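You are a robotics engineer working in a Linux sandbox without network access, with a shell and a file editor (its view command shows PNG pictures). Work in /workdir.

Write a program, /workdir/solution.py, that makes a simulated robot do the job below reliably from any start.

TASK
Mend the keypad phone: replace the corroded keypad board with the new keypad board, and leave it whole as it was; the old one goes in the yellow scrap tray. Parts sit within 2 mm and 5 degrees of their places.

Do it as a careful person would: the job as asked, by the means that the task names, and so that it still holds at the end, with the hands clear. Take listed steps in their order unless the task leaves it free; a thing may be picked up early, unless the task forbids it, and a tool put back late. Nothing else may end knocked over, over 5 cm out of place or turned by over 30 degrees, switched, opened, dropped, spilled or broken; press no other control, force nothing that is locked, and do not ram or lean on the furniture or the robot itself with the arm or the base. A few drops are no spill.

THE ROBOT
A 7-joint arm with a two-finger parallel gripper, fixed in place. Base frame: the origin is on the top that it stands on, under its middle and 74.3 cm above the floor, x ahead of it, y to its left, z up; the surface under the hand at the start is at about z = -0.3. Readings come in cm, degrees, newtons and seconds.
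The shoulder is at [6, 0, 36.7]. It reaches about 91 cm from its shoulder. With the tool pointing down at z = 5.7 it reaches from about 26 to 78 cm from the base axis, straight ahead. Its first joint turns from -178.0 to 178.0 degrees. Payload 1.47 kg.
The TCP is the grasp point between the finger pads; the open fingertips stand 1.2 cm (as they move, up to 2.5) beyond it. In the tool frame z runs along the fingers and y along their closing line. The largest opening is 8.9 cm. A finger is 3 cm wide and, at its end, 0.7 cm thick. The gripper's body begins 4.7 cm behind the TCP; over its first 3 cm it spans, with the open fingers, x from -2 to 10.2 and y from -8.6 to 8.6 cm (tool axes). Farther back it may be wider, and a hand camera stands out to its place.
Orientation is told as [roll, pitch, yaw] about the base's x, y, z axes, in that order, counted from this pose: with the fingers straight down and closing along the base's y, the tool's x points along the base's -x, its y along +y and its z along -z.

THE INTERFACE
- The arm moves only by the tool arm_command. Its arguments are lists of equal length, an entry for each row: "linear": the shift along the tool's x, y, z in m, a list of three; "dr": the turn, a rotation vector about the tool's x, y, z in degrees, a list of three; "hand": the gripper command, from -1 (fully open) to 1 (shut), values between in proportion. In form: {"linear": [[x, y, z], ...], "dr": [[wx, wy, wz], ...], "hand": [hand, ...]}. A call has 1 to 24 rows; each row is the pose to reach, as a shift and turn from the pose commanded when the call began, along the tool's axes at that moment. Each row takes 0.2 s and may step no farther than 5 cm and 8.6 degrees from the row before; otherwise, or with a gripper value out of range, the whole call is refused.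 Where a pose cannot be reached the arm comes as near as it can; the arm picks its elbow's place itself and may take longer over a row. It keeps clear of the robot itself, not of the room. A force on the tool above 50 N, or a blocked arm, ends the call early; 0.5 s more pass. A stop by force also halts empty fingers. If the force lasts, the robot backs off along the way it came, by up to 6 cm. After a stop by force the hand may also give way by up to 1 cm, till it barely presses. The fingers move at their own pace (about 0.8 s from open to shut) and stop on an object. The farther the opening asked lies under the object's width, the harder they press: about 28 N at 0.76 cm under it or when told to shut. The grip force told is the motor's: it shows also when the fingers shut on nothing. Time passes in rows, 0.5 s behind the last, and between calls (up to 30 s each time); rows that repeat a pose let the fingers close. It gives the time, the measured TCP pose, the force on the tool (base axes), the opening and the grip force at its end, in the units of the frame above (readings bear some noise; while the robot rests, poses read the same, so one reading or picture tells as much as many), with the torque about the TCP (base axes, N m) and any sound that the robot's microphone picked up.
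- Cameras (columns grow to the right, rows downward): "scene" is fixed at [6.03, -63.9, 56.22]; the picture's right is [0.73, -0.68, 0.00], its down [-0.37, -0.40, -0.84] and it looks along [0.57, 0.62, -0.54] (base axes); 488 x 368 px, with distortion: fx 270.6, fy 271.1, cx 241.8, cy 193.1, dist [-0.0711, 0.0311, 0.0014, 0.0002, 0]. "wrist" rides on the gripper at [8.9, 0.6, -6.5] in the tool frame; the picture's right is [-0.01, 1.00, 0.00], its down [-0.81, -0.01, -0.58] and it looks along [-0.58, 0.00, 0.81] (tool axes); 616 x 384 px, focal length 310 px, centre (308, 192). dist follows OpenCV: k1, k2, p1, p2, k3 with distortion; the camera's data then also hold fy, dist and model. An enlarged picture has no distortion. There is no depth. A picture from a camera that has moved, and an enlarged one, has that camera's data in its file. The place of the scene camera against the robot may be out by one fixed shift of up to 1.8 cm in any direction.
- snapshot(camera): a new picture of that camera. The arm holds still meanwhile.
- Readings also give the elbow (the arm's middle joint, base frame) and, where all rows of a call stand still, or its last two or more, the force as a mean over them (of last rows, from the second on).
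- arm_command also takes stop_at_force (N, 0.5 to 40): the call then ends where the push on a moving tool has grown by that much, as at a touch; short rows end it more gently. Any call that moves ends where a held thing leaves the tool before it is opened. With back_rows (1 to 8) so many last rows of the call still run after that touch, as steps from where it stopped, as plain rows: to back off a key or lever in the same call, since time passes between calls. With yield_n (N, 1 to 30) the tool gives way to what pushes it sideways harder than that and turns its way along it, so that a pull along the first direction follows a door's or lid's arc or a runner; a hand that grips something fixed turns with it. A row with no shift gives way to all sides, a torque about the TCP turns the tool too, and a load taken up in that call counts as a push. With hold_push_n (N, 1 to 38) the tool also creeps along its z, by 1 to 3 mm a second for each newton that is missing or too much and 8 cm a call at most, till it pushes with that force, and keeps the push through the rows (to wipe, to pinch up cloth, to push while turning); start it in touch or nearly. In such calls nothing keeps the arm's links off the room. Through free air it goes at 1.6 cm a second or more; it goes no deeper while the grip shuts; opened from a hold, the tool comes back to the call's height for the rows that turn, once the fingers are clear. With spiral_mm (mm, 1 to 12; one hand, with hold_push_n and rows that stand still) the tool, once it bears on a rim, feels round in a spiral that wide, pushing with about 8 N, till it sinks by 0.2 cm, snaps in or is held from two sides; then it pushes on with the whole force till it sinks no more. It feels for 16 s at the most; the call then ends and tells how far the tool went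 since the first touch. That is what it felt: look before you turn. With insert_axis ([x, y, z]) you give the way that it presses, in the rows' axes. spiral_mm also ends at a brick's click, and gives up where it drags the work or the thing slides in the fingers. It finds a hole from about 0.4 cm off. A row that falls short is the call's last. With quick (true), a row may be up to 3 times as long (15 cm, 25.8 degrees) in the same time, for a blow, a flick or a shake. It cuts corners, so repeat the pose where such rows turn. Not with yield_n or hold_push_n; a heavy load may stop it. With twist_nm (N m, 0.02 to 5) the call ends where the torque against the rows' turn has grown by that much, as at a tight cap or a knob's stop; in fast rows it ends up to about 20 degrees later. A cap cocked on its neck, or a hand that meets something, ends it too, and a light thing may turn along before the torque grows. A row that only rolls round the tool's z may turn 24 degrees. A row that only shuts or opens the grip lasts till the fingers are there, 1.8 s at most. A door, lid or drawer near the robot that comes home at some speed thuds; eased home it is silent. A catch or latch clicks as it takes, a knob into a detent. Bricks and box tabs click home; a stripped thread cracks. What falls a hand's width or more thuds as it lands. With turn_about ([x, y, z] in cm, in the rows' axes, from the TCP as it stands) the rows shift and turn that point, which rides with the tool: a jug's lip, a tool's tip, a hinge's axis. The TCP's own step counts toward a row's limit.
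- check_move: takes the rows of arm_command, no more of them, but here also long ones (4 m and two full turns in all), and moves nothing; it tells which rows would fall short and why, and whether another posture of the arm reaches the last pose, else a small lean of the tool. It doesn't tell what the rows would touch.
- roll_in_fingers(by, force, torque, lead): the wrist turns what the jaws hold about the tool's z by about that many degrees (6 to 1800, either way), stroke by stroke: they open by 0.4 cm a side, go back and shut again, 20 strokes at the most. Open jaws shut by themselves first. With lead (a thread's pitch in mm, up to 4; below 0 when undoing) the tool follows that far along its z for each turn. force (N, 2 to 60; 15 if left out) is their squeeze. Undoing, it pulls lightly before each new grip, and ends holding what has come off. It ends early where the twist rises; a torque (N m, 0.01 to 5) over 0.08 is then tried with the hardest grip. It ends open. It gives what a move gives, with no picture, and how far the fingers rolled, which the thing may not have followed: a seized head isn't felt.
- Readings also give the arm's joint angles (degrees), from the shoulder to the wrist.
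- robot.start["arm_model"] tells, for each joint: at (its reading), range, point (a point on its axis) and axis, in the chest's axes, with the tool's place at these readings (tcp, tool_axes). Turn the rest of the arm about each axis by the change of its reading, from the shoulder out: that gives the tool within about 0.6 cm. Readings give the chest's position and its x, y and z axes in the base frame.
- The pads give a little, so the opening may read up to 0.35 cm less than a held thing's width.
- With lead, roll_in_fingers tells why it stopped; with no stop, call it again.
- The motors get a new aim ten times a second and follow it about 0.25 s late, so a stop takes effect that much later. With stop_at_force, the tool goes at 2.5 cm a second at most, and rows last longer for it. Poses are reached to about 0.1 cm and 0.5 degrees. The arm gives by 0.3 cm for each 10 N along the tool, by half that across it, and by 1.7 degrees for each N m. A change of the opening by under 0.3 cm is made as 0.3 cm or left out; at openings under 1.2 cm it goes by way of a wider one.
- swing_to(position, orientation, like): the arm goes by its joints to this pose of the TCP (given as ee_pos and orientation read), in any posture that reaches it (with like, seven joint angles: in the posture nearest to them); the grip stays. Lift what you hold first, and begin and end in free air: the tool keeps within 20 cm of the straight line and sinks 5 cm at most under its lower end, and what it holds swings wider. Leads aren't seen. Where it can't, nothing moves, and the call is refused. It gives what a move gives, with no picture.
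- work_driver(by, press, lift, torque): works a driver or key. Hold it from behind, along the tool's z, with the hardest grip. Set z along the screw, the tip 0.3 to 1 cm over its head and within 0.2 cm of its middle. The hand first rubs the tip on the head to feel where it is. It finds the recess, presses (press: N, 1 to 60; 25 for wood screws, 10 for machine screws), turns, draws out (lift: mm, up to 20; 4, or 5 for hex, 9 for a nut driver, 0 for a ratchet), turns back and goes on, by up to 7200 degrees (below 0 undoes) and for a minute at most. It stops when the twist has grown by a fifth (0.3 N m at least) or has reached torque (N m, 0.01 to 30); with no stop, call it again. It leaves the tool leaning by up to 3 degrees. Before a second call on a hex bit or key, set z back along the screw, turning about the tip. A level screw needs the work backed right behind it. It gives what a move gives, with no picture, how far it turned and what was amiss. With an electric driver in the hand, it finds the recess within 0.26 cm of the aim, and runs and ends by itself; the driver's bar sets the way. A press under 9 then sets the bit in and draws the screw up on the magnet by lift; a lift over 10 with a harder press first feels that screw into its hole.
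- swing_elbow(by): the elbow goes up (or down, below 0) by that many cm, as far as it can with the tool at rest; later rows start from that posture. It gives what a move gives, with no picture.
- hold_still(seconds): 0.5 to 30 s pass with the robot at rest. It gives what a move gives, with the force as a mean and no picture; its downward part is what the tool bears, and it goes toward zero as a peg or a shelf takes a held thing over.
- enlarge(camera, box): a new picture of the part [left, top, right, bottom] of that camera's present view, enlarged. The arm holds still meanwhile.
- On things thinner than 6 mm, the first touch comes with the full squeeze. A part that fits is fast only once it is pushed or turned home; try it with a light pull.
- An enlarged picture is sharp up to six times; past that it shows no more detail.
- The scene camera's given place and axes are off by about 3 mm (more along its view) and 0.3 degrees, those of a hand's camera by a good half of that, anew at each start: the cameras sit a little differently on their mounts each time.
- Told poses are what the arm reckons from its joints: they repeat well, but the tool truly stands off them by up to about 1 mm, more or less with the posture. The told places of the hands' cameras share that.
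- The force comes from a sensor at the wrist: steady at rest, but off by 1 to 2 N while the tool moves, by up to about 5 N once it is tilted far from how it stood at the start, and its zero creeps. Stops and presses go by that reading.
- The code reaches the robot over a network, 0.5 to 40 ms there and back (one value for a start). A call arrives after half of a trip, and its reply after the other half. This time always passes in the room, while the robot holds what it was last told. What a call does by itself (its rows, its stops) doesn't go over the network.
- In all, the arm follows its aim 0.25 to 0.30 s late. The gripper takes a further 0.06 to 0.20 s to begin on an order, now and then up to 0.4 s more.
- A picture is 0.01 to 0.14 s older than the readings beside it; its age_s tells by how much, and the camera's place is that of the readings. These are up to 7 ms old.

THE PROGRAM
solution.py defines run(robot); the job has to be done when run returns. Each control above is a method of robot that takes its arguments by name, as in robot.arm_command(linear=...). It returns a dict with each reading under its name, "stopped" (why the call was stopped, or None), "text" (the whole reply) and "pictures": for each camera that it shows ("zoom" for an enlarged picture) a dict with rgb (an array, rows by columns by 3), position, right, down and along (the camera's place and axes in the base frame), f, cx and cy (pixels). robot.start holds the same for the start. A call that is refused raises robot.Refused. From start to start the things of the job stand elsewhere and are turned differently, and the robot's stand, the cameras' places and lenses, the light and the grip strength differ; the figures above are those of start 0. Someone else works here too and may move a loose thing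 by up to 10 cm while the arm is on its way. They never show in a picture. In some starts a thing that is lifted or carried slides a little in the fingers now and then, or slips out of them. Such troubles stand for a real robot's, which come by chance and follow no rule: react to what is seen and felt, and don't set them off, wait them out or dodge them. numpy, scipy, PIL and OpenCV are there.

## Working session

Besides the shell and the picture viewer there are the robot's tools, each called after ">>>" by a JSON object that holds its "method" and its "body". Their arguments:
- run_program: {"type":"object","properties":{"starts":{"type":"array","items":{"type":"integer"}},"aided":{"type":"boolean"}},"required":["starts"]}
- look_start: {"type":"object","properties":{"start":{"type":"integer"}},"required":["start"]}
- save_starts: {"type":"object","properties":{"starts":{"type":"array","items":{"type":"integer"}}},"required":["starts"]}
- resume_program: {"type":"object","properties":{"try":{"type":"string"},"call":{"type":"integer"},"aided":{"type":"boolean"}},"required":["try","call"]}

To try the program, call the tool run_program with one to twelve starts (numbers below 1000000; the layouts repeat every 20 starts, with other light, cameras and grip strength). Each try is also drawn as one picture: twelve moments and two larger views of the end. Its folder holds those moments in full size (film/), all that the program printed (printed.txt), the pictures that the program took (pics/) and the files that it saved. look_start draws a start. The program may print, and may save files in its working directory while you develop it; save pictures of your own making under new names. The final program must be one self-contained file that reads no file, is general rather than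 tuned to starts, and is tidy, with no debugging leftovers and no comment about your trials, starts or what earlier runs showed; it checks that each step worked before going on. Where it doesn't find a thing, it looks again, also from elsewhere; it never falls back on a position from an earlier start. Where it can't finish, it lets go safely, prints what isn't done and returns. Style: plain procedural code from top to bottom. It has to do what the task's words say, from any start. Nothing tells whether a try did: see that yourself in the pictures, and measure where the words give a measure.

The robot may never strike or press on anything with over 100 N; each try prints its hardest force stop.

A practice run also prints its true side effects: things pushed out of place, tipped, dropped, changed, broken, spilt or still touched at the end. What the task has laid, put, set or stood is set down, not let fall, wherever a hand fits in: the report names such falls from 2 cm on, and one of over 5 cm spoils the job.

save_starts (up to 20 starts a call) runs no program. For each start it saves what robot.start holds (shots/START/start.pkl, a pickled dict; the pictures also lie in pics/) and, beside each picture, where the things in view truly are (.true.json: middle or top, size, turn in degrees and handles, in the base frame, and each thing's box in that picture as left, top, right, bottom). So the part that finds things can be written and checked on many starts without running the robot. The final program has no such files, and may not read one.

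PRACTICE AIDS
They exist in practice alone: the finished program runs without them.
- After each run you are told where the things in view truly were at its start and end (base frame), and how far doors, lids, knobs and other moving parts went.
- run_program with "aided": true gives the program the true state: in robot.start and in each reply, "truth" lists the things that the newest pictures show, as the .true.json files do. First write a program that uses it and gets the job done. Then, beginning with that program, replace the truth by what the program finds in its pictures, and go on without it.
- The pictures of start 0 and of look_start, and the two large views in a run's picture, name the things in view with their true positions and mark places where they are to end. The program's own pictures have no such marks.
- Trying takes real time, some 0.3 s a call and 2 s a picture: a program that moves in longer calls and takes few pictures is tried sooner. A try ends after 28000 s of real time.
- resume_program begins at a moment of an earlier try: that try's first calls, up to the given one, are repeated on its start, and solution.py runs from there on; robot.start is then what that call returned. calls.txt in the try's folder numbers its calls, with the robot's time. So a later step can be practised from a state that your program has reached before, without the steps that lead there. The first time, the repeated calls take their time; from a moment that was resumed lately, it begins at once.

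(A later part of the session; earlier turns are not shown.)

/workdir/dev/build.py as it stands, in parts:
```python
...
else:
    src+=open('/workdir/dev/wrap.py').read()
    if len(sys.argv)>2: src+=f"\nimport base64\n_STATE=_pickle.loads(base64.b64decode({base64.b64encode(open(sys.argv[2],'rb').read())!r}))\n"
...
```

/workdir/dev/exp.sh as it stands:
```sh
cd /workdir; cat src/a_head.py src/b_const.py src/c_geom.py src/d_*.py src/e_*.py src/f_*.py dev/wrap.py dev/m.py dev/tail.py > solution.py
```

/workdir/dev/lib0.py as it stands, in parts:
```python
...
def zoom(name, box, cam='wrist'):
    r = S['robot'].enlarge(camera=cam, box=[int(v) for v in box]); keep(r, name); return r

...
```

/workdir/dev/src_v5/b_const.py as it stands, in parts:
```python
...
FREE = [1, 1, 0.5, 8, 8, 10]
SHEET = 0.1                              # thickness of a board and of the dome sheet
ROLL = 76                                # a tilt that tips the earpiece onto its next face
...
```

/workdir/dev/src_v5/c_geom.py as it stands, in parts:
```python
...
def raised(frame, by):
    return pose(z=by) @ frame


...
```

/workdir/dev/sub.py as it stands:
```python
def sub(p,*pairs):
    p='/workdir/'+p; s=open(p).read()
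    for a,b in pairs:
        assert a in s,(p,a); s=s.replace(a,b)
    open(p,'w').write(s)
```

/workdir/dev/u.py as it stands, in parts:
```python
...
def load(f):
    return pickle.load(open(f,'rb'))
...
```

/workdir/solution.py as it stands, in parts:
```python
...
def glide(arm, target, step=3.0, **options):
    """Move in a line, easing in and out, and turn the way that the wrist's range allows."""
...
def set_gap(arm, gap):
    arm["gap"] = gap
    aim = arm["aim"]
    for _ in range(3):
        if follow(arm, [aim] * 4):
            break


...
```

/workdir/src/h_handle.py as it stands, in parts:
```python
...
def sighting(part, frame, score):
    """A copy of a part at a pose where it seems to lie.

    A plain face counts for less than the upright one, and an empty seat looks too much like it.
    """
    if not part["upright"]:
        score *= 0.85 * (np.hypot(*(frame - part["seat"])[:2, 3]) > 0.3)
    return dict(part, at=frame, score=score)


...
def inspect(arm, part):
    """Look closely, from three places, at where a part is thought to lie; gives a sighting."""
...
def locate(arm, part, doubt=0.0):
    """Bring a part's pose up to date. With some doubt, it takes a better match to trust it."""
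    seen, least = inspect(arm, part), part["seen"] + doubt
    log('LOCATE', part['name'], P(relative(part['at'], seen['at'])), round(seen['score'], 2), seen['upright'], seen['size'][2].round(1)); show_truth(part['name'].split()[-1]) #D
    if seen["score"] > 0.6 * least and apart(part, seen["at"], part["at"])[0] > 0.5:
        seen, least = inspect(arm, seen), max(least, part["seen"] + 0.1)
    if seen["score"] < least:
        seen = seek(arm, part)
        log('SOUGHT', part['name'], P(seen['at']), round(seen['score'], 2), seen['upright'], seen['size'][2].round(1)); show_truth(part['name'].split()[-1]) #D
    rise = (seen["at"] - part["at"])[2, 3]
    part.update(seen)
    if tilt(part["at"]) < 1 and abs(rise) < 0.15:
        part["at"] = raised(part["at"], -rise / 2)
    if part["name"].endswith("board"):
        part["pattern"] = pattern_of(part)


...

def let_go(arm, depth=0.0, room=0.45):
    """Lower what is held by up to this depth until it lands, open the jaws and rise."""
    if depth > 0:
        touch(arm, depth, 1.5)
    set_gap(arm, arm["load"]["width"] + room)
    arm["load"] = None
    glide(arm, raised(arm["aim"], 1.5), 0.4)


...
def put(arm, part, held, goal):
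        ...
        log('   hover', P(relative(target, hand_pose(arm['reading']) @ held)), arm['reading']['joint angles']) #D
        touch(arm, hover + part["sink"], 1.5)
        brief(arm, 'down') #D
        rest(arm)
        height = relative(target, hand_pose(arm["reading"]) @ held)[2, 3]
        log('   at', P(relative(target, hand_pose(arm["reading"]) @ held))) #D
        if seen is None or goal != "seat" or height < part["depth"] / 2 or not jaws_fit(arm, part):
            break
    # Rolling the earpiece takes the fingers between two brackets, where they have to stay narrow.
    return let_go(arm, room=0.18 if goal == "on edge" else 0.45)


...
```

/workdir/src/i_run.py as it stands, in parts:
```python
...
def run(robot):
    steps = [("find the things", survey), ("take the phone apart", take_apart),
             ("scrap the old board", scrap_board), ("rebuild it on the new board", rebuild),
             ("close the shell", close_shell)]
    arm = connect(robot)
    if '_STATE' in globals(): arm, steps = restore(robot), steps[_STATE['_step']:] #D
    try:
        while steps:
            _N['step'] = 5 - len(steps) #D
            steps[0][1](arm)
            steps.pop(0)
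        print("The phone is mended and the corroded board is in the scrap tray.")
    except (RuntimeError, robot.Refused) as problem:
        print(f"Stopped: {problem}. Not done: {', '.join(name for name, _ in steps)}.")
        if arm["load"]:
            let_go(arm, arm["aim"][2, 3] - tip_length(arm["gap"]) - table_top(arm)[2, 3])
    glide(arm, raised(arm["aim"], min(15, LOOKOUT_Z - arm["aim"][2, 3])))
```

```bash
cd /workdir && cat > /tmp/e.py <<'E'
import sys; sys.path.insert(0,'/workdir/dev')
from sub import sub
sub('src/h_handle.py',
('''def let_go(arm, depth=0.0, room=0.45):
    """Lower what is held by up to this depth until it lands, open the jaws and rise."""
''','''def let_go(arm, depth=0.0, cramped=False):
    """Lower what is held by up to this depth until it lands, open the jaws and rise.

    Cramped between the display's brackets, the jaws open only a little until they are above them.
    """
'''),
('''    set_gap(arm, arm["load"]["width"] + room)
''','''    if cramped:
        set_gap(arm, 3.25 * arm["scale"] - 1.5)
        glide(arm, raised(arm["aim"], 0.45), 0.2)
    set_gap(arm, arm["load"]["width"] + (0.8 if cramped else 0.45))
'''),
('''    # Rolling the earpiece takes the fingers between two brackets, where they have to stay narrow.
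    return let_go(arm, room=0.18 if goal == "on edge" else 0.45)
''','''    return let_go(arm, cramped=goal == "on edge")
'''),
('''        score *= 0.85 * (np.hypot''','''        score *= PLAIN_FACE * (np.hypot'''),
('''    seen, least = inspect(arm, part), part["seen"] + doubt
''','''    seen, least = inspect(arm, part), part["seen"] * (1 if part["upright"] else PLAIN_FACE) + doubt
'''))
sub('src/b_const.py',('''SHEET = 0.1 ''','''PLAIN_FACE = 0.85                        # what a match of a plain dark face counts for
SHEET = 0.1 '''))
sub('src/i_run.py',('except (RuntimeError, robot.Refused) as problem','except Exception as problem'))
E
python /tmp/e.py; python dev/build.py final; awk 'length>100' solution.py; wc solution.py; rm -rf dev/src_v6; cp -r src dev/src_v6; cat src/c_geom.py; sed -n 1,40p src/d_shapes.py; cat src/e_vision.py
```

```text
 1385  8210 63877 solution.py

# ---------------------------------------------------------------- geometry

def pose(x=0.0, y=0.0, z=0.0, yaw=0.0, pitch=0.0, roll=0.0):
    frame = np.eye(4)
    frame[:3, :3] = Rotation.from_euler("xyz", [roll, pitch, yaw], degrees=True).as_matrix()
    frame[:3, 3] = x, y, z
    return frame


def angles(frame):
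    """Yaw, pitch and roll of a pose."""
    return Rotation.from_matrix(frame[:3, :3]).as_euler("xyz", degrees=True)[::-1]


def tilt(frame):
    return np.degrees(np.arccos(np.clip(frame[2, 2], -1, 1)))


def level(frame, z=None):
    """The pose without its tilt, at another height if one is given."""
    return pose(frame[0, 3], frame[1, 3], frame[2, 3] if z is None else z, angles(frame)[0])


def raised(frame, by):
    return pose(z=by) @ frame


def relative(origin, frame):
    return np.linalg.inv(origin) @ frame


def distance(frame, other):
    return np.linalg.norm((frame - other)[:3, 3])


def apply(frame, points):
    return np.asarray(points) @ frame[:3, :3].T + frame[:3, 3]


def nudge(step):
    """The pose for a shift and a rotation vector in radians."""
    frame = pose(*step[:3])
    frame[:3, :3] = Rotation.from_rotvec(step[3:6]).as_matrix()
    return frame


def offset(origin, frame):
    """The step for which origin @ nudge(step) is frame."""
    between = relative(origin, frame)
    return np.r_[between[:3, 3], Rotation.from_matrix(between[:3, :3]).as_rotvec()]


def wrap(angle):
    return (angle + 180.0) % 360.0 - 180.0


def tip_length(gap):
    """How far the fingertips stand beyond the TCP at this opening."""
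    return np.sqrt(5.3 ** 2 - ((gap - 1.9) / 2) ** 2) - 2.78


# ---------------------------------------------------------------- edge models

def outline(x, y, z, length, width, corner=0.0, sign=0, wall=0.0, limit=99.0, pitch=0.16):
    """Points round a level, rounded rectangle: x, y, z, outward normal, sign, wall, limit.

    sign is 1 where the inside is brighter, -1 where it is darker and 0 where that varies. Where
    a side faces the camera, its foot, a wall's height lower, is the edge that shows. An edge is
    hidden if its side faces the camera by a slope over limit (away from it, for a limit below 0).
    """
    rows = []
    half = np.array([length, width]) / 2
    for quarter, normal in enumerate(np.array([(1, 0), (0, 1), (-1, 0), (0, -1)])):
        along = normal[::-1] * [-1, 1]
        straight = abs(along @ half) - max(corner, 0.05)
        count = int(round(2 * straight / pitch))
        for index in range(count):
            shift = straight * ((2 * index + 1) / count - 1)
            rows.append(np.r_[normal * half + along * shift, normal])
        count = int(round(np.pi / 2 * corner / pitch))
        for index in range(count):
            angle = np.pi / 2 * (quarter + (index + 0.5) / count)
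            out = np.array([np.cos(angle), np.sin(angle)])
            rows.append(np.r_[(normal + along) * (half - corner) + corner * out, out])
    return np.array([(x + px, y + py, z, nx, ny, sign, wall, limit) for px, py, nx, ny in rows])


def disc(x, y, z, radius, sign):
    return outline(x, y, z, 2 * radius, 2 * radius, radius, sign)


def scaled(model, scale, across=None):
    return model * [scale, across or scale, scale, 1, 1, 1, scale, 1]


def bowed(model, rise):
    """The model arched across its width, as a soft part is in the jaws."""
    arch = rise * np.cos(np.pi / 2 * model[:, 1] / model[:, 1].max())
    return model + np.outer(arch, [0, 0, 1, 0, 0, 0, 0, 0])


# ---------------------------------------------------------------- matching models to pictures

def project(view, points):
    local = apply(np.linalg.inv(view["camera"]), points)
    return view["centre"] + view["f"] * local[..., :2] / np.maximum(local[..., 2:], 0.5)


def camera_pose(picture):
    frame = pose(*picture["position"])
    axes = np.c_[picture["right"], picture["down"], picture["along"]]
    frame[:3, :3] = Rotation.from_matrix(axes).as_matrix()
    return frame


def make_view(picture, hand, gap, mount):
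    """A picture with its camera's pose and a mask of what the fingers leave free."""
    rgb = np.asarray(picture["rgb"], np.float32)
    view = {"rgb": rgb, "smooth": cv2.GaussianBlur(rgb, (0, 0), 0.8),
            "camera": hand @ mount, "hand": hand, "f": picture["f"],
            "centre": np.array([picture["cx"], picture["cy"]]) - 0.5,
            "free": np.ones(rgb.shape[:2], np.float32)}
    tip = -tip_length(gap)
    for side in (-1, 1):
        for thick, low in ((0.8, tip - 0.05), (1.5, tip + 1.4), (4.0, tip + 3.0)):
            block = [(x, side * (gap / 2 + y), z) for x in (-1.7, 1.7)
                     for y in (-0.04, thick) for z in (low, 4.0)]
            hull = cv2.convexHull(project(view, apply(hand, block)).astype(np.int32))
            cv2.fillConvexPoly(view["free"], hull, 0.0)
    view["free"][[0, 1, -2, -1], :] = view["free"][:, [0, 1, -2, -1]] = 0
    return view


def sample(image, pixels):
    pixels = pixels.astype(np.float32)
    return cv2.remap(image, pixels[..., 0], pixels[..., 1], cv2.INTER_LINEAR)


def plan_view(view, frame, half, cell):
    """The picture laid into a pose's x-y plane, rows along y, and where it is valid."""
    ticks = np.arange(-int(half / cell), int(half / cell) + 1) * cell
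    x, y = np.meshgrid(ticks, ticks)
    pixels = project(view, apply(frame, np.stack([x, y, 0 * x], -1)))
    per_cell = cell * view["f"] / np.linalg.norm(view["camera"][:3, 3] - frame[:3, 3])
    image = cv2.GaussianBlur(view["rgb"], (0, 0), max(0.5, 0.35 * per_cell))
    return sample(image, pixels), sample(view["free"], pixels) > 0.99


def seen_edges(model, frame, view):
    """A model's edge points as this view shows them, and which of them are in sight."""
    eye = apply(np.linalg.inv(frame), view["camera"][:3, 3])
    points = model[:, :3].copy()
    towards = eye - points
    facing = (towards[:, :2] * model[:, 3:5]).sum(1) / np.abs(towards[:, 2])
    points[:, 2] -= np.where(facing > 0, model[:, 6], 0.0)
    return points, facing * np.sign(model[:, 7]) < np.abs(model[:, 7])


def search(view, model, guess, reach, arc, cell, count=1):
    """The best matches of a model in the plane of a guess, within a reach and an arc of turn."""
    top = np.median(model[:, 2])
    radius = np.hypot(model[:, 0], model[:, 1]).max() + 0.5
    rim = int(radius / cell) + 1
    plane = guess @ pose(z=top)
    image, valid = plan_view(view, plane, (rim + int(reach / cell) + 1.5) * cell, cell)
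    image = cv2.GaussianBlur(image, (0, 0), 0.8)
    valid = cv2.erode(valid.astype(np.uint8), np.ones((5, 5), np.uint8)).astype(np.float32)
    gx, gy = (cv2.Sobel(image, cv2.CV_32F, a, 1 - a) / 8 for a in (1, 0))
    bx, by = (cv2.Sobel(image.max(2), cv2.CV_32F, a, 1 - a) / 8 for a in (1, 0))
    xx, yy, xy = (gx * gx).mean(2), (gy * gy).mean(2), (gx * gy).mean(2)
    signed = valid / np.sqrt(bx * bx + by * by + FAINT_EDGE ** 2)
    either = valid / (xx + yy + FAINT_EDGE ** 2)
    field = np.dstack([bx * signed, by * signed, (xx - yy) * either, 2 * xy * either])
    eye = apply(np.linalg.inv(plane), view["camera"][:3, 3])
    steps = int(np.ceil(arc / min(6.0, np.degrees(1.5 * cell / radius))))
    found = []
    for yaw in np.linspace(-arc, arc, 2 * steps + 1):
        turn = pose(yaw=yaw)
        points, shown = seen_edges(model, guess @ turn, view)
        points = apply(turn, points[shown] - [0, 0, top])
        flat = eye[:2] + (points[:, :2] - eye[:2]) * eye[2] / (eye[2] - points[:, 2:])
        col, row = np.clip(np.round(flat / cell).astype(int) + rim, 0, 2 * rim).T
        nx, ny = (model[shown, 3:5] @ turn[:2, :2].T).T
        sign = model[shown, 5]
        marks = np.c_[-sign * nx, -sign * ny, (sign == 0) * (nx * nx - ny * ny),
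                      (sign == 0) * 2 * nx * ny, np.ones(len(sign))]
        stamp = np.zeros((2 * rim + 1, 2 * rim + 1, 5), np.float32)
        np.add.at(stamp, (row, col), marks)
        in_sight = cv2.matchTemplate(valid, stamp[..., 4].copy(), cv2.TM_CCORR)
        score = cv2.matchTemplate(field, stamp[..., :4].copy(), cv2.TM_CCORR)
        score /= np.maximum(in_sight, 0.6 * len(sign))
        for _ in range(count):
            _, best, _, (u, v) = cv2.minMaxLoc(score)
            middle = (len(score) - 1) / 2
            found.append((best, guess @ pose((u - middle) * cell, (v - middle) * cell, 0, yaw)))
            cv2.circle(score, (u, v), 5, -1.0, -1)
    matches = []
    for best, frame in sorted(found, key=lambda match: -match[0]):
        offsets = (offset(other, frame) for _, other in matches)
        if all(np.hypot(*step[:2]) + abs(step[5]) * radius > 6 * cell for step in offsets):
            matches.append((best, frame))
            if len(matches) == count:
                break
    return matches


def edge_errors(view, model, frame, window):
    """Look across each model edge, by up to a window, for the edge in the picture.

    Gives the model points in sight, how far off each is (cm, across the line of sight), how
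    that changes as the point moves (base axes), and how clear its edge is (0 to 1).
    """
    points, shown = seen_edges(model, frame, view)
    world = apply(frame, points)
    pixels = project(view, world)
    shown &= sample(view["free"], pixels[None])[0] > 0.99
    if not shown.any():
        return np.zeros((0, 3)), np.zeros(0), np.zeros((0, 3)), np.zeros(0)
    model, points, world, pixels = model[shown], points[shown], world[shown], pixels[shown]
    slopes = np.stack([project(view, world + 1e-3 * axis) - pixels for axis in np.eye(3)], 2) * 1e3
    outward = np.einsum("nij,nj->ni", slopes, model[:, 3:5] @ frame[:3, :2].T)
    along = np.einsum("nij,nj->ni", slopes, (model[:, [4, 3]] * [-1, 1]) @ frame[:3, :2].T)
    along /= np.linalg.norm(along, axis=1, keepdims=True)
    across = along[:, ::-1] * [1, -1]
    across *= np.sign((across * outward).sum(1, keepdims=True))
    per_cm = view["f"] / np.linalg.norm(world.mean(0) - view["camera"][:3, 3])
    half = max(2.0, window * per_cm)
    ticks = np.arange(-int(2 * half) - 3, int(2 * half) + 4) / 2
    lines = pixels[:, None] + ticks[:, None] * across[:, None]
    profile = np.mean([sample(view["smooth"], lines + shift * along[:, None])
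                       for shift in np.linspace(-0.03, 0.03, 3) * per_cm], 0)
    change = profile[:, :-2] - profile[:, 2:]
    darker = profile[:, :-2].max(2) - profile[:, 2:].max(2)
    strength = np.sqrt((change ** 2).mean(2)) * (darker * model[:, 5:6] >= 0)
    before, middle, after = strength[:, :-2], strength[:, 1:-1], strength[:, 2:]
    ticks = ticks[2:-2]
    peaks = (middle > before) & (middle >= after) & (sample(view["free"], lines)[:, 2:-2] > 0.99)
    best = np.argmax(peaks * np.sqrt(middle) * np.exp(-0.7 * (ticks / half) ** 2), 1)
    at = np.arange(len(best)), best
    bend = np.minimum(before[at] - 2 * middle[at] + after[at], -1e-6)
    error = ticks[best] + np.clip(0.25 * (before[at] - after[at]) / bend, -0.25, 0.25)
    clear = peaks[at] * np.clip(middle[at] / FAINT_EDGE - 0.4, 0, 1)
    return points, error / per_cm, np.einsum("ni,nij->nj", across, slopes) / per_cm, clear


def pose_slopes(points, slopes, frame):
    local = slopes @ frame[:3, :3]
    return np.c_[local, np.cross(points, local)]


def robust_step(slopes, errors, clear, window, drift, spread):
    """Least squares that discounts stray edges and holds on to a prior."""
    step = np.zeros(len(spread))
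    for width in np.array([1.0, 0.6, 0.4, 0.3]) * window:
        weight = clear / (1 + ((errors - slopes @ step) / width) ** 2) ** 2 / window ** 2
        normal = slopes.T @ (slopes * weight[:, None]) + np.diag(spread ** -2.0)
        step = np.linalg.solve(normal, slopes.T @ (weight * errors) - drift / spread ** 2)
    return step


def fit(views, model, start, spread, window=0.15):
    """Refine a pose on one or more views; the score is the share of edges that are found."""
    spread = np.r_[spread[:3], np.radians(spread[3:])]
    frame = start
    for width in np.geomspace(window, TIGHT, 6):
        parts = [edge_errors(view, model, frame, width) for view in views]
        points, errors, slopes, clear = map(np.concatenate, zip(*parts))
        slopes = pose_slopes(points, slopes, frame)
        step = robust_step(slopes, errors, clear, width, offset(start, frame), spread)
        frame = frame @ nudge(step)
    due = sum(seen_edges(model, frame, view)[1].sum() for view in views)
    hits = clear * np.exp(-((errors - slopes @ step) / (0.6 * TIGHT)) ** 2)
    return frame, hits.sum() / max(len(hits), 0.4 * due)


def calibrate(views, model, frame, scale, mount):
    """Solve for a thing's pose and size together with the camera's pose on the hand."""
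    spread = np.array([5, 5, 5, 0.003, 0.003, 1, 0.2, 0.3, 0.3, 0.3, 0.006, 0.006, 0.006])
    correction = np.eye(4)
    own = [view["found"] for view in views]
    for width in np.geomspace(0.2, TIGHT, 8):
        rows = []
        for view, first in zip(views, own):
            view["camera"] = view["hand"] @ mount @ correction
            seen = frame if first is None else first
            points, errors, slopes, clear = edge_errors(view, scaled(model, scale), seen, width)
            world = apply(frame, points)
            errors = errors + ((apply(seen, points) - world) * slopes).sum(1)
            in_camera = apply(np.linalg.inv(view["camera"]), world)
            growth = (slopes * (world - frame[:3, 3])).sum(1) / scale
            rows.append((np.c_[pose_slopes(points, slopes, frame), growth,
                               -pose_slopes(in_camera, slopes, view["camera"])], errors, clear))
        drift = np.r_[offset(level(frame), frame), scale - 1, offset(np.eye(4), correction)]
        width = width if own[0] is None else 0.6
        step = robust_step(*map(np.concatenate, zip(*rows)), width, drift, spread)
        frame, scale = frame @ nudge(step), scale + step[6]
        correction = correction @ nudge(step[7:])
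        own = [None] * len(views)
    return frame, scale, mount @ correction
```

>>> {"method": "run_program", "body": {"starts": [400,401,402,403,404,405,406,407,408,409,410,411]}}

```text
start 400: the program ran to its end; ended at 1169 s after 863 calls; force stops 0; side effects: none; picture: runs/058_start400/film.png
truly, at the start (base frame, cm): new keypad board middle [64.6, 26.2, 1.1], turned -6.0 degrees; rubber keymat middle [48.1, 23.6, 2.5], turned -6.0 degrees; red front shell middle [45.3, 23.8, 2.2], turned -6.0 degrees; yellow scrap tray top [52.1, 10.1, 0.1], turned 15.0 degrees; spare parts mat middle [26.5, 26.6, 0.2], turned -6.0 degrees; yellow scrap tray middle [52.1, 10.1, 0.8], turned 15.0 degrees; keypad phone leaflet middle [47.9, 49.7, 13.8], turned -6.0 degrees; small parts mat middle [7.1, 28.5, 0.3], turned -6.0 degrees; circuit board mat middle [65.0, 29.5, 0.3], turned -6.0 degrees
truly, at the end (base frame, cm): rubber keymat middle [48.1, 23.5, 2.5], turned -6.0 degrees; red front shell middle [45.3, 23.8, 2.2], turned -5.0 degrees; corroded keypad board middle [52.1, 10.1, 0.3], turned 16.0 degrees; yellow scrap tray top [52.1, 10.1, 0.1], turned 15.0 degrees; yellow scrap tray middle [52.1, 10.1, 0.8], turned 15.0 degrees; circuit board mat middle [65.0, 29.5, 0.3], turned -6.0 degrees; keypad phone leaflet middle [47.9, 49.7, 13.8], turned -6.0 degrees; spare parts mat middle [26.5, 26.6, 0.2], turned -6.0 degrees
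The phone is mended and the corroded board is in the scrap tray.

start 401: the program ran to its end; ended at 1305 s after 997 calls; force stops 0; side effects: none; picture: runs/058_start401/film.png
truly, at the start (base frame, cm): new keypad board middle [42.1, 1.3, 1.2], turned -133.0 degrees; rubber keymat middle [50.7, 17.9, 2.7], turned -128.0 degrees; red front shell middle [52.4, 20.2, 2.4], turned -128.0 degrees; yellow scrap tray top [35.1, 20.5, 0.1], turned -151.0 degrees; circuit board mat middle [44.7, -1.2, 0.4], turned -133.0 degrees; keypad phone leaflet middle [72.6, 2.3, 12.5], turned -129.0 degrees; yellow scrap tray middle [35.1, 20.5, 0.9], turned -151.0 degrees
truly, at the end (base frame, cm): rubber keymat middle [50.7, 17.9, 2.7], turned -128.0 degrees; red front shell middle [52.4, 20.2, 2.4], turned -128.0 degrees; corroded keypad board middle [35.2, 20.6, 0.4], turned -151.0 degrees; yellow scrap tray top [35.1, 20.5, 0.1], turned -151.0 degrees; yellow scrap tray middle [35.1, 20.5, 0.9], turned -151.0 degrees; circuit board mat middle [44.7, -1.2, 0.4], turned -133.0 degrees; keypad phone leaflet middle [72.6, 2.3, 12.5], turned -129.0 degrees; spare parts mat middle [65.0, 34.5, 0.4], turned -128.0 degrees; camera bezel middle [73.4, 45.9, 1.0], turned -128.0 degrees; copper heat plate middle [77.8, 42.1, 1.0], turned -128.0 degrees
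The phone is mended and the corroded board is in the scrap tray.

start 402: the program ran to its end; ended at 1270 s after 988 calls; force stops 0; side effects: none; picture: runs/058_start402/film.png
truly, at the start (base frame, cm): new keypad board middle [31.5, -3.5, 1.1], turned -141.0 degrees; rubber keymat middle [42.3, 10.9, 2.7], turned -138.0 degrees; red front shell middle [44.5, 12.9, 2.3], turned -138.0 degrees; yellow scrap tray top [22.1, 6.6, 0.0], turned -116.0 degrees; spare parts mat middle [59.3, 24.7, 0.2], turned -138.0 degrees; selfie camera middle [66.0, 39.0, 0.9], turned -138.0 degrees; camera bezel middle [69.6, 34.4, 0.9], turned -138.0 degrees; vibration motor middle [64.1, 44.5, 0.9], turned -138.0 degrees; copper heat plate middle [73.8, 29.2, 0.8], turned -138.0 degrees; small camera module middle [69.8, 42.3, 1.0], turned -138.0 degrees; loudspeaker box middle [73.7, 38.1, 1.0], turned -138.0 degrees; keypad phone leaflet middle [62.1, -6.6, 12.8], turned -139.0 degrees; small parts mat middle [73.9, 37.7, 0.2], turned -138.0 degrees; earpiece speaker middle [68.3, 48.2, 0.9], turned -138.0 degrees; narrow cover plate middle [77.5, 32.5, 0.8], turned -138.0 degrees; yellow scrap tray middle [22.1, 6.6, 0.8], turned -116.0 degrees
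truly, at the end (base frame, cm): rubber keymat middle [42.3, 10.9, 2.7], turned -138.0 degrees; red front shell middle [44.5, 12.9, 2.3], turned -138.0 degrees; corroded keypad board middle [22.1, 6.5, 0.3], turned -117.0 degrees; yellow scrap tray top [22.1, 6.6, 0.0], turned -116.0 degrees; circuit board mat middle [33.8, -6.4, 0.2], turned -141.0 degrees; keypad phone leaflet middle [62.1, -6.6, 12.8], turned -139.0 degrees; yellow scrap tray middle [22.1, 6.6, 0.8], turned -116.0 degrees; spare parts mat middle [59.3, 24.7, 0.2], turned -138.0 degrees; camera bezel middle [69.6, 34.4, 0.9], turned -138.0 degrees; copper heat plate middle [73.8, 29.2, 0.8], turned -138.0 degrees
The phone is mended and the corroded board is in the scrap tray.

start 403: the program ran to its end; ended at 1249 s after 994 calls; force stops 0; side effects: none; picture: runs/058_start403/film.png
truly, at the start (base frame, cm): new keypad board middle [35.0, 3.2, 1.0], turned -128.0 degrees; rubber keymat middle [44.7, 19.8, 2.4], turned -129.0 degrees; red front shell middle [46.4, 21.9, 2.0], turned -129.0 degrees; yellow scrap tray top [26.1, 23.4, -0.1], turned -117.0 degrees; keypad phone leaflet middle [67.7, 4.7, 13.1], turned -129.0 degrees; circuit board mat middle [38.0, 0.9, 0.2], turned -128.0 degrees; yellow scrap tray middle [26.1, 23.4, 0.6], turned -117.0 degrees
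truly, at the end (base frame, cm): rubber keymat middle [44.7, 19.9, 2.3], turned -129.0 degrees; red front shell middle [46.4, 21.9, 2.0], turned -129.0 degrees; corroded keypad board middle [26.1, 23.3, 0.2], turned -117.0 degrees; yellow scrap tray top [26.1, 23.4, -0.1], turned -117.0 degrees; yellow scrap tray middle [26.1, 23.4, 0.6], turned -117.0 degrees; circuit board mat middle [38.0, 0.9, 0.2], turned -128.0 degrees; keypad phone leaflet middle [67.7, 4.7, 13.1], turned -129.0 degrees; spare parts mat middle [59.1, 36.1, 0.1], turned -129.0 degrees; camera bezel middle [67.5, 47.2, 1.0], turned -129.0 degrees; copper heat plate middle [72.1, 43.0, 0.9], turned -129.0 degrees
The phone is mended and the corroded board is in the scrap tray.

start 404: the program ran to its end; ended at 1217 s after 894 calls; force stops 0; side effects: none; picture: runs/058_start404/film.png
truly, at the start (base frame, cm): new keypad board middle [68.7, 28.7, 0.9], turned -1.0 degrees; rubber keymat middle [48.3, 24.7, 2.4], turned -1.0 degrees; red front shell middle [45.6, 24.7, 2.1], turned -1.0 degrees; yellow scrap tray top [60.2, 16.4, 0.0], turned 10.0 degrees; spare parts mat middle [26.7, 26.1, 0.2], turned -1.0 degrees; keypad phone leaflet middle [48.0, 52.2, 12.0], turned -1.0 degrees; small parts mat middle [7.2, 26.4, 0.2], turned -1.0 degrees; small camera module middle [7.1, 20.2, 1.1], turned -1.0 degrees; yellow scrap tray middle [60.2, 16.4, 0.6], turned 10.0 degrees
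truly, at the end (base frame, cm): rubber keymat middle [48.3, 24.7, 2.3], turned -1.0 degrees; red front shell middle [45.6, 24.7, 2.1], turned -1.0 degrees; corroded keypad board middle [60.2, 16.4, 0.2], turned 11.0 degrees; yellow scrap tray top [60.2, 16.4, 0.0], turned 10.0 degrees; yellow scrap tray middle [60.2, 16.4, 0.7], turned 10.0 degrees; circuit board mat middle [68.8, 32.4, 0.2], turned -1.0 degrees; keypad phone leaflet middle [48.0, 52.2, 12.0], turned -1.0 degrees; spare parts mat middle [26.7, 26.1, 0.2], turned -1.0 degrees
The phone is mended and the corroded board is in the scrap tray.

start 405: the program ran to its end; ended at 1334 s after 1046 calls; force stops 0; side effects: none; picture: runs/058_start405/film.png
truly, at the start (base frame, cm): new keypad board middle [36.7, 3.0, 1.2], turned -132.0 degrees; rubber keymat middle [47.5, 17.8, 2.4], turned -134.0 degrees; red front shell middle [49.3, 19.6, 2.1], turned -134.0 degrees; yellow scrap tray top [29.6, 29.8, 0.1], turned -161.0 degrees; spare parts mat middle [63.3, 32.5, 0.4], turned -134.0 degrees; yellow scrap tray middle [29.6, 29.8, 0.8], turned -161.0 degrees; keypad phone leaflet middle [70.3, 2.1, 13.8], turned -135.0 degrees; circuit board mat middle [39.5, 0.5, 0.4], turned -132.0 degrees; camera bezel middle [72.6, 42.7, 1.0], turned -134.0 degrees; copper heat plate middle [77.0, 38.0, 1.0], turned -134.0 degrees; vibration motor middle [66.7, 52.2, 1.1], turned -134.0 degrees; small camera module middle [72.6, 50.7, 1.1], turned -134.0 degrees; loudspeaker box middle [76.7, 46.9, 1.1], turned -134.0 degrees; narrow cover plate middle [80.6, 41.7, 1.0], turned -134.0 degrees; small parts mat middle [76.9, 46.5, 0.3], turned -134.0 degrees
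truly, at the end (base frame, cm): rubber keymat middle [47.5, 17.9, 2.4], turned -134.0 degrees; red front shell middle [49.3, 19.6, 2.1], turned -134.0 degrees; corroded keypad board middle [29.7, 29.7, 0.3], turned -160.0 degrees; yellow scrap tray top [29.6, 29.8, 0.1], turned -161.0 degrees; circuit board mat middle [39.5, 0.5, 0.4], turned -132.0 degrees; keypad phone leaflet middle [70.3, 2.1, 13.8], turned -135.0 degrees; yellow scrap tray middle [29.6, 29.8, 0.8], turned -161.0 degrees; spare parts mat middle [63.2, 32.6, 0.4], turned -134.0 degrees; camera bezel middle [72.6, 42.7, 1.0], turned -134.0 degrees; copper heat plate middle [77.0, 38.0, 1.0], turned -134.0 degrees
The phone is mended and the corroded board is in the scrap tray.

start 406: the program ran to its end; ended at 1159 s after 914 calls; force stops 0; side effects: none; picture: runs/058_start406/film.png
truly, at the start (base frame, cm): new keypad board middle [26.8, -6.6, 1.1], turned -139.0 degrees; rubber keymat middle [38.6, 6.6, 2.4], turned -140.0 degrees; red front shell middle [40.6, 8.3, 2.1], turned -140.0 degrees; yellow scrap tray top [25.9, 10.2, 0.0], turned -137.0 degrees; keypad phone leaflet middle [59.8, -10.9, 13.7], turned -140.0 degrees; circuit board mat middle [29.1, -9.2, 0.2], turned -139.0 degrees; spare parts mat middle [55.7, 19.9, 0.2], turned -140.0 degrees; yellow scrap tray middle [25.9, 10.2, 0.7], turned -137.0 degrees
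truly, at the end (base frame, cm): rubber keymat middle [38.6, 6.6, 2.4], turned -140.0 degrees; red front shell middle [40.6, 8.3, 2.1], turned -140.0 degrees; corroded keypad board middle [25.9, 10.3, 0.2], turned -137.0 degrees; yellow scrap tray top [25.9, 10.3, 0.0], turned -137.0 degrees; yellow scrap tray middle [25.9, 10.3, 0.7], turned -137.0 degrees; circuit board mat middle [29.1, -9.2, 0.2], turned -139.0 degrees; keypad phone leaflet middle [59.8, -10.9, 13.7], turned -140.0 degrees; spare parts mat middle [55.7, 19.9, 0.2], turned -140.0 degrees
The phone is mended and the corroded board is in the scrap tray.

start 407: the program ran to its end; ended at 1420 s after 1094 calls; force stops 0; side effects: none; picture: runs/058_start407/film.png
truly, at the start (base frame, cm): new keypad board middle [39.9, -6.3, 1.0], turned -127.0 degrees; rubber keymat middle [49.1, 9.8, 2.6], turned -132.0 degrees; red front shell middle [51.0, 11.9, 2.3], turned -132.0 degrees; yellow scrap tray top [34.5, 15.0, 0.0], turned 180.0 degrees; yellow scrap tray middle [34.5, 15.0, 0.8], turned 180.0 degrees; spare parts mat middle [64.4, 25.5, 0.2], turned -132.0 degrees; selfie camera middle [69.8, 40.5, 1.0], turned -132.0 degrees; vibration motor middle [67.3, 45.5, 1.0], turned -132.0 degrees; camera bezel middle [73.7, 36.6, 0.9], turned -132.0 degrees; small camera module middle [72.9, 44.0, 1.0], turned -132.0 degrees; copper heat plate middle [78.3, 32.2, 0.9], turned -132.0 degrees
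truly, at the end (base frame, cm): rubber keymat middle [49.1, 9.8, 2.6], turned -132.0 degrees; red front shell middle [51.0, 11.9, 2.3], turned -132.0 degrees; corroded keypad board middle [34.8, 13.9, 0.3], turned 173.0 degrees; yellow scrap tray top [33.3, 14.1, 0.0], turned 173.0 degrees; yellow scrap tray middle [33.3, 14.1, 0.8], turned 173.0 degrees; circuit board mat middle [42.9, -8.5, 0.2], turned -127.0 degrees; keypad phone leaflet middle [72.0, -6.0, 13.6], turned -131.0 degrees; spare parts mat middle [64.4, 25.5, 0.2], turned -132.0 degrees
The phone is mended and the corroded board is in the scrap tray.

start 408: the program ran to its end; ended at 1181 s after 834 calls; force stops 0; side effects: none; picture: runs/058_start408/film.png
truly, at the start (base frame, cm): new keypad board middle [64.9, 32.1, 1.1], turned 8.0 degrees; rubber keymat middle [47.8, 26.5, 2.5], turned 3.0 degrees; red front shell middle [45.0, 26.4, 2.2], turned 3.0 degrees; yellow scrap tray top [63.7, 10.3, 0.0], turned 19.0 degrees; keypad phone leaflet middle [43.6, 53.1, 12.4], turned 2.0 degrees; spare parts mat middle [25.9, 26.5, 0.2], turned 3.0 degrees; smartphone leaflet middle [-15.3, 50.9, 12.4], turned 3.0 degrees
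truly, at the end (base frame, cm): rubber keymat middle [47.8, 26.6, 2.5], turned 3.0 degrees; red front shell middle [45.0, 26.4, 2.2], turned 3.0 degrees; corroded keypad board middle [63.4, 10.5, 0.3], turned 17.0 degrees; yellow scrap tray top [63.7, 10.3, 0.0], turned 19.0 degrees; circuit board mat middle [64.5, 35.3, 0.3], turned 8.0 degrees; keypad phone leaflet middle [43.6, 53.1, 12.4], turned 2.0 degrees; yellow scrap tray middle [63.7, 10.3, 0.7], turned 19.0 degrees; spare parts mat middle [25.9, 26.5, 0.2], turned 3.0 degrees
The phone is mended and the corroded board is in the scrap tray.

start 409: the program ran to its end; ended at 1229 s after 952 calls; force stops 0; side effects: none; picture: runs/058_start409/film.png
truly, at the start (base frame, cm): new keypad board middle [32.2, -7.2, 1.4], turned -137.0 degrees; rubber keymat middle [41.2, 6.9, 2.9], turned -137.0 degrees; red front shell middle [43.2, 8.8, 2.6], turned -137.0 degrees; yellow scrap tray top [24.6, 10.4, 0.4], turned -156.0 degrees; keypad phone leaflet middle [59.8, -12.7, 13.9], turned -135.0 degrees; circuit board mat middle [34.6, -9.7, 0.5], turned -137.0 degrees; yellow scrap tray middle [24.6, 10.4, 1.1], turned -156.0 degrees; spare parts mat middle [57.7, 21.2, 0.6], turned -137.0 degrees
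truly, at the end (base frame, cm): rubber keymat middle [41.2, 6.9, 2.9], turned -136.0 degrees; red front shell middle [43.2, 8.8, 2.6], turned -137.0 degrees; corroded keypad board middle [24.7, 10.4, 0.6], turned -157.0 degrees; yellow scrap tray top [24.6, 10.4, 0.4], turned -156.0 degrees; yellow scrap tray middle [24.6, 10.4, 1.1], turned -156.0 degrees; circuit board mat middle [34.6, -9.7, 0.5], turned -137.0 degrees; keypad phone leaflet middle [59.8, -12.7, 13.9], turned -135.0 degrees; spare parts mat middle [57.7, 21.2, 0.6], turned -137.0 degrees; camera bezel middle [67.6, 31.2, 1.3], turned -137.0 degrees; copper heat plate middle [71.9, 26.2, 1.3], turned -137.0 degrees
The phone is mended and the corroded board is in the scrap tray.

start 410: the program ran to its end; ended at 1490 s after 1256 calls; force stops 0; side effects: none; picture: runs/058_start410/film.png
truly, at the start (base frame, cm): new keypad board middle [32.6, 2.7, 0.7], turned -127.0 degrees; rubber keymat middle [41.6, 17.4, 1.9], turned -130.0 degrees; red front shell middle [43.2, 19.3, 1.6], turned -130.0 degrees; yellow scrap tray top [20.7, 18.7, -0.4], turned -162.0 degrees; yellow scrap tray middle [20.7, 18.7, 0.3], turned -162.0 degrees; spare parts mat middle [56.1, 33.3, -0.2], turned -130.0 degrees; selfie camera middle [60.9, 47.9, 0.7], turned -130.0 degrees; camera bezel middle [64.7, 44.3, 0.6], turned -130.0 degrees; circuit board mat middle [35.5, 0.5, -0.1], turned -127.0 degrees; copper heat plate middle [69.0, 40.3, 0.6], turned -130.0 degrees; loudspeaker box middle [68.3, 48.7, 0.7], turned -130.0 degrees; small parts mat middle [68.5, 48.4, -0.1], turned -130.0 degrees
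truly, at the end (base frame, cm): rubber keymat middle [41.5, 17.4, 1.9], turned -130.0 degrees; red front shell middle [43.2, 19.3, 1.6], turned -130.0 degrees; corroded keypad board middle [20.7, 18.7, -0.2], turned -163.0 degrees; yellow scrap tray top [20.7, 18.7, -0.4], turned -162.0 degrees; circuit board mat middle [35.5, 0.5, -0.1], turned -127.0 degrees; keypad phone leaflet middle [63.5, 2.7, 12.1], turned -129.0 degrees; yellow scrap tray middle [20.7, 18.7, 0.3], turned -162.0 degrees; spare parts mat middle [56.1, 33.3, -0.2], turned -130.0 degrees; camera bezel middle [64.7, 44.3, 0.6], turned -130.0 degrees; copper heat plate middle [69.0, 40.3, 0.6], turned -130.0 degrees
The phone is mended and the corroded board is in the scrap tray.

start 411: the program ran to its end; ended at 1079 s after 861 calls; force stops 0; side effects: none; picture: runs/058_start411/film.png
truly, at the start (base frame, cm): new keypad board middle [36.2, -2.9, 1.3], turned -141.0 degrees; rubber keymat middle [46.5, 13.1, 2.9], turned -134.0 degrees; red front shell middle [48.5, 15.1, 2.6], turned -134.0 degrees; yellow scrap tray top [32.9, 20.3, 0.3], turned -136.0 degrees; yellow scrap tray middle [32.9, 20.3, 1.1], turned -136.0 degrees; circuit board mat middle [38.3, -5.5, 0.5], turned -141.0 degrees; spare parts mat middle [62.5, 28.1, 0.5], turned -134.0 degrees
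truly, at the end (base frame, cm): rubber keymat middle [46.6, 13.1, 2.9], turned -134.0 degrees; red front shell middle [48.5, 15.1, 2.6], turned -134.0 degrees; corroded keypad board middle [32.9, 20.1, 0.6], turned -135.0 degrees; yellow scrap tray top [32.9, 20.3, 0.3], turned -136.0 degrees; yellow scrap tray middle [32.9, 20.3, 1.1], turned -136.0 degrees; circuit board mat middle [38.3, -5.5, 0.5], turned -141.0 degrees; spare parts mat middle [62.5, 28.1, 0.5], turned -134.0 degrees; keypad phone leaflet middle [74.0, 1.8, 14.0], turned -136.0 degrees
The phone is mended and the corroded board is in the scrap tray.
```

```bash
cd /workdir; cmp solution.py runs/058_start400/solution.py && echo same; ls runs/058_start400; tail -3 runs/058_start400/calls.txt; ls runs/058_start400/pics | tail -4; cat runs/058_start400/pics/$(ls runs/058_start400/pics | grep json | tail -1); cat > dev/t34.py <<'E'
import sys,glob,cv2,json,numpy as np
sys.path.insert(0,'/workdir/dev')
ims=[]
for d in sorted(glob.glob(f'/workdir/runs/{sys.argv[1]}_start*')):
    fs=sorted(glob.glob(d+'/pics/*zoom.png'),key=lambda f:int(f.split('/')[-1].split('_')[0]))
    im=cv2.imread(fs[-1])[:,150:470].copy(); cv2.putText(im,d[-3:],(3,16),0,.6,(255,0,255),2); ims.append(im)
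while len(ims)%4: ims.append(ims[0]*0)
cv2.imwrite('/workdir/pics/m.png',np.vstack([np.hstack(ims[k:k+4]) for k in range(0,len(ims),4)]))
E
python dev/t34.py 058
```

```text
same
calls.txt
film
film.png
pics
printed.txt
solution.py
861 1166.1 s hold_still
862 1166.1 s enlarge
863 1168.8 s arm_command
917_zoom.json
917_zoom.png
920_zoom.json
920_zoom.png
{"position": [40.37, 23.93, 14.11], "right": [0.1671, 0.9845, 0.0542], "down": [0.8183, -0.1691, 0.5493], "along": [0.55, -0.0474, -0.8339], "f": 374.7, "cx": 327.4, "cy": 213.1, "age_s": 0.088}
```

View /workdir/pics/m.png

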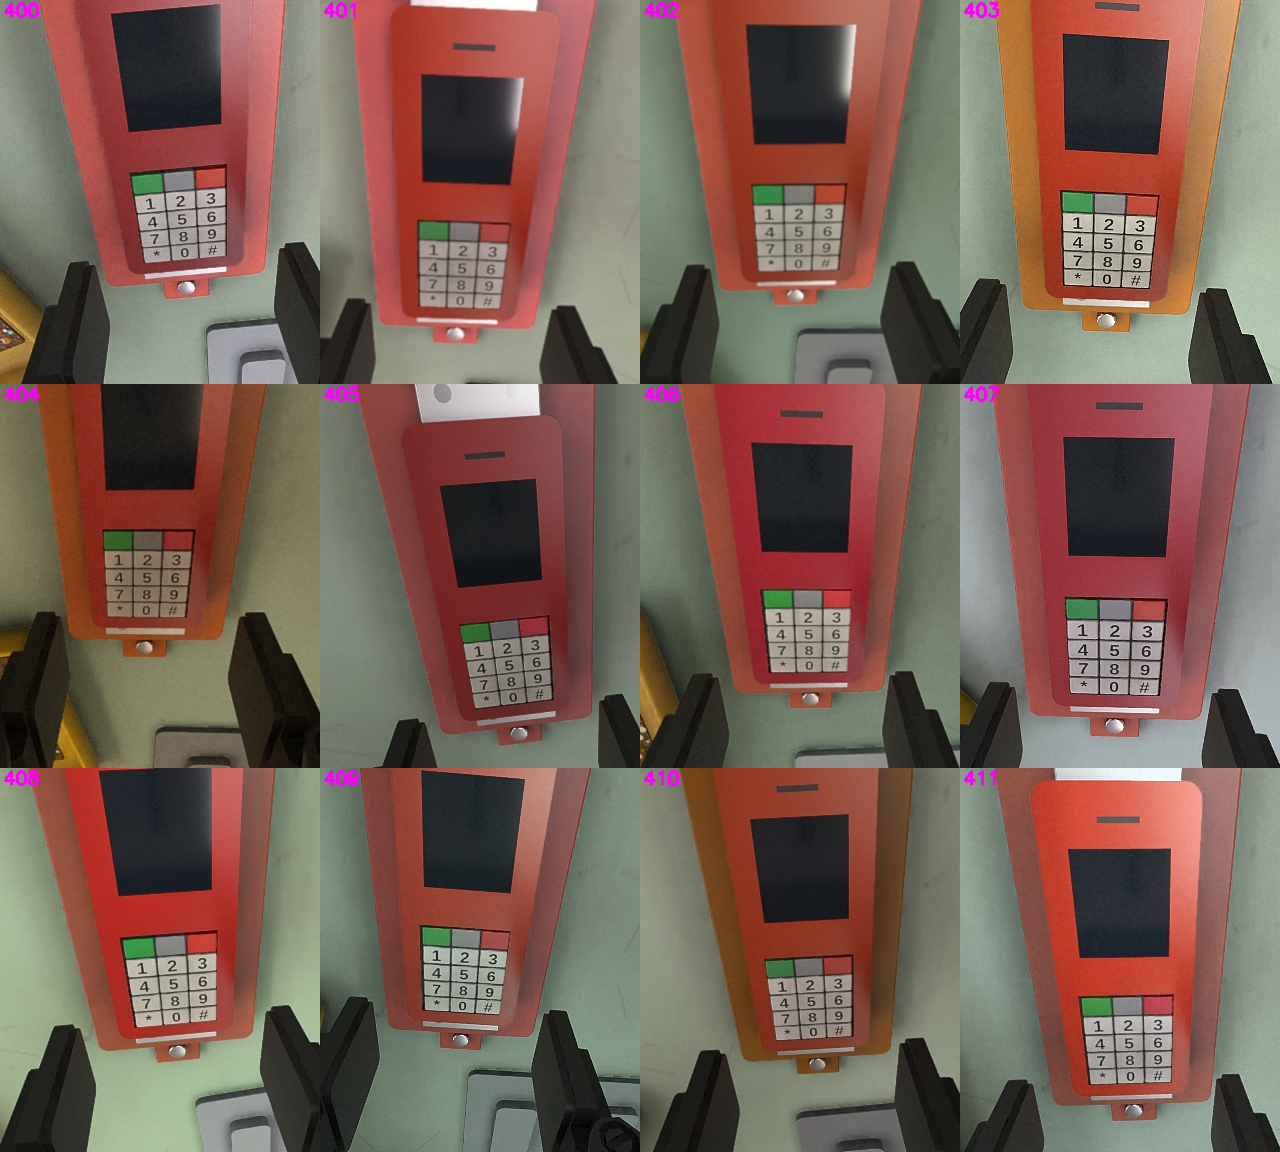

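View /workdir/runs/058_start407/film.png

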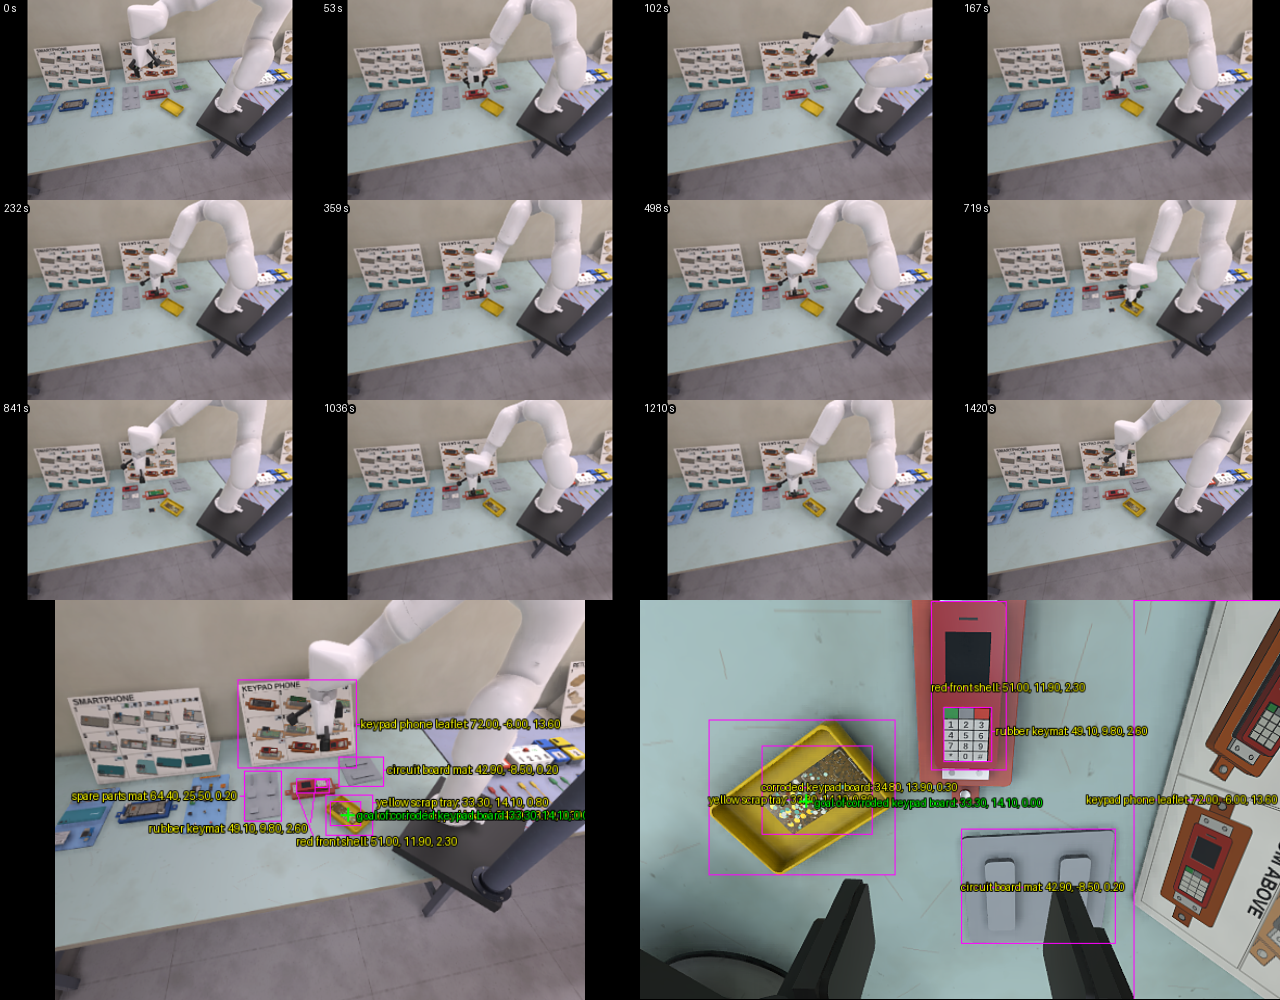

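```bash
cd /workdir && cat > dev/t35.py <<'E'
import sys,glob,cv2,json,numpy as np
PH={400:(45.3,23.8,2.2,-6),401:(52.4,20.2,2.4,-128),402:(44.5,12.9,2.3,-138),403:(46.4,21.9,2,-129),404:(45.6,24.7,2.1,-1),405:(49.3,19.6,2.1,-134),406:(40.6,8.3,2.1,-140),407:(51,11.9,2.3,-132),408:(45,26.4,2.2,3),409:(43.2,8.8,2.6,-137),410:(43.2,19.3,1.6,-130),411:(48.5,15.1,2.6,-134)}
def pics(s):
    x,y,z,a=PH[s]; a=np.radians(a); R=np.array([[np.cos(a),np.sin(a)],[-np.sin(a),np.cos(a)]]); out=[]
    for f in sorted(glob.glob(f'/workdir/runs/058_start{s}/pics/*.json'),key=lambda f:int(f.split('/')[-1].split('_')[0])):
        if 'scene' in f: continue
        j=json.load(open(f))
        if 'position' not in j: continue
        d=np.array(j['along'])+np.array(j['right'])*(308-j['cx'])/j['f']+np.array(j['down'])*(192-j['cy'])/j['f']
        p=np.array(j['position']); q=p+d*(z-p[2])/d[2]
        out.append(dict(f=j['f'],t=R@(q[:2]-[x,y]),h=p[2]-z,png=f[:-4]+'png',zoom='zoom' in f,n=int(f.split('/')[-1].split('_')[0])))
    return out
if __name__=='__main__':
    T=[]
    for s in PH:
        P=pics(s)
        print(s,'overviews',[p['n'] for p in P if not p['zoom'] and 22<p['h']<30])
        e=[p for p in P if p['f']>950 and np.linalg.norm(p['t']-[-4.64,0])<.8 and p['h']>11][-1]
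        def white(p):
            im=cv2.imread(p['png'])[130:250,250:370].astype(float).mean(2); return np.percentile(im,4)>.55*np.percentile(im,90) and im.mean()>90
        d=next(p for p in P[::-1] if 550<p['f']<1100 and np.linalg.norm(p['t']-[2.4,0])<1.1 and p['h']>11 and white(p))
        for p in (e,d):
            im=cv2.resize(cv2.imread(p['png'])[:,90:526],(218,192),interpolation=cv2.INTER_AREA); cv2.putText(im,f"{s}/{p['n']}",(3,14),0,.5,(255,0,255),1); T.append(im)
    cv2.imwrite('/workdir/pics/m.png',np.vstack([np.hstack(T[k:k+6]) for k in range(0,24,6)]))
E
python dev/t35.py
```

```text
400 overviews [372, 533]
401 overviews [0, 2, 471, 616]
402 overviews [494, 683]
403 overviews [488, 672]
404 overviews [431, 603]
405 overviews [0, 2, 472, 618]
406 overviews [0, 2, 461, 610]
407 overviews [150, 485, 666, 691]
408 overviews [0, 2, 387, 550]
409 overviews [435, 645]
410 overviews [565, 859, 898]
411 overviews [369, 555]
```

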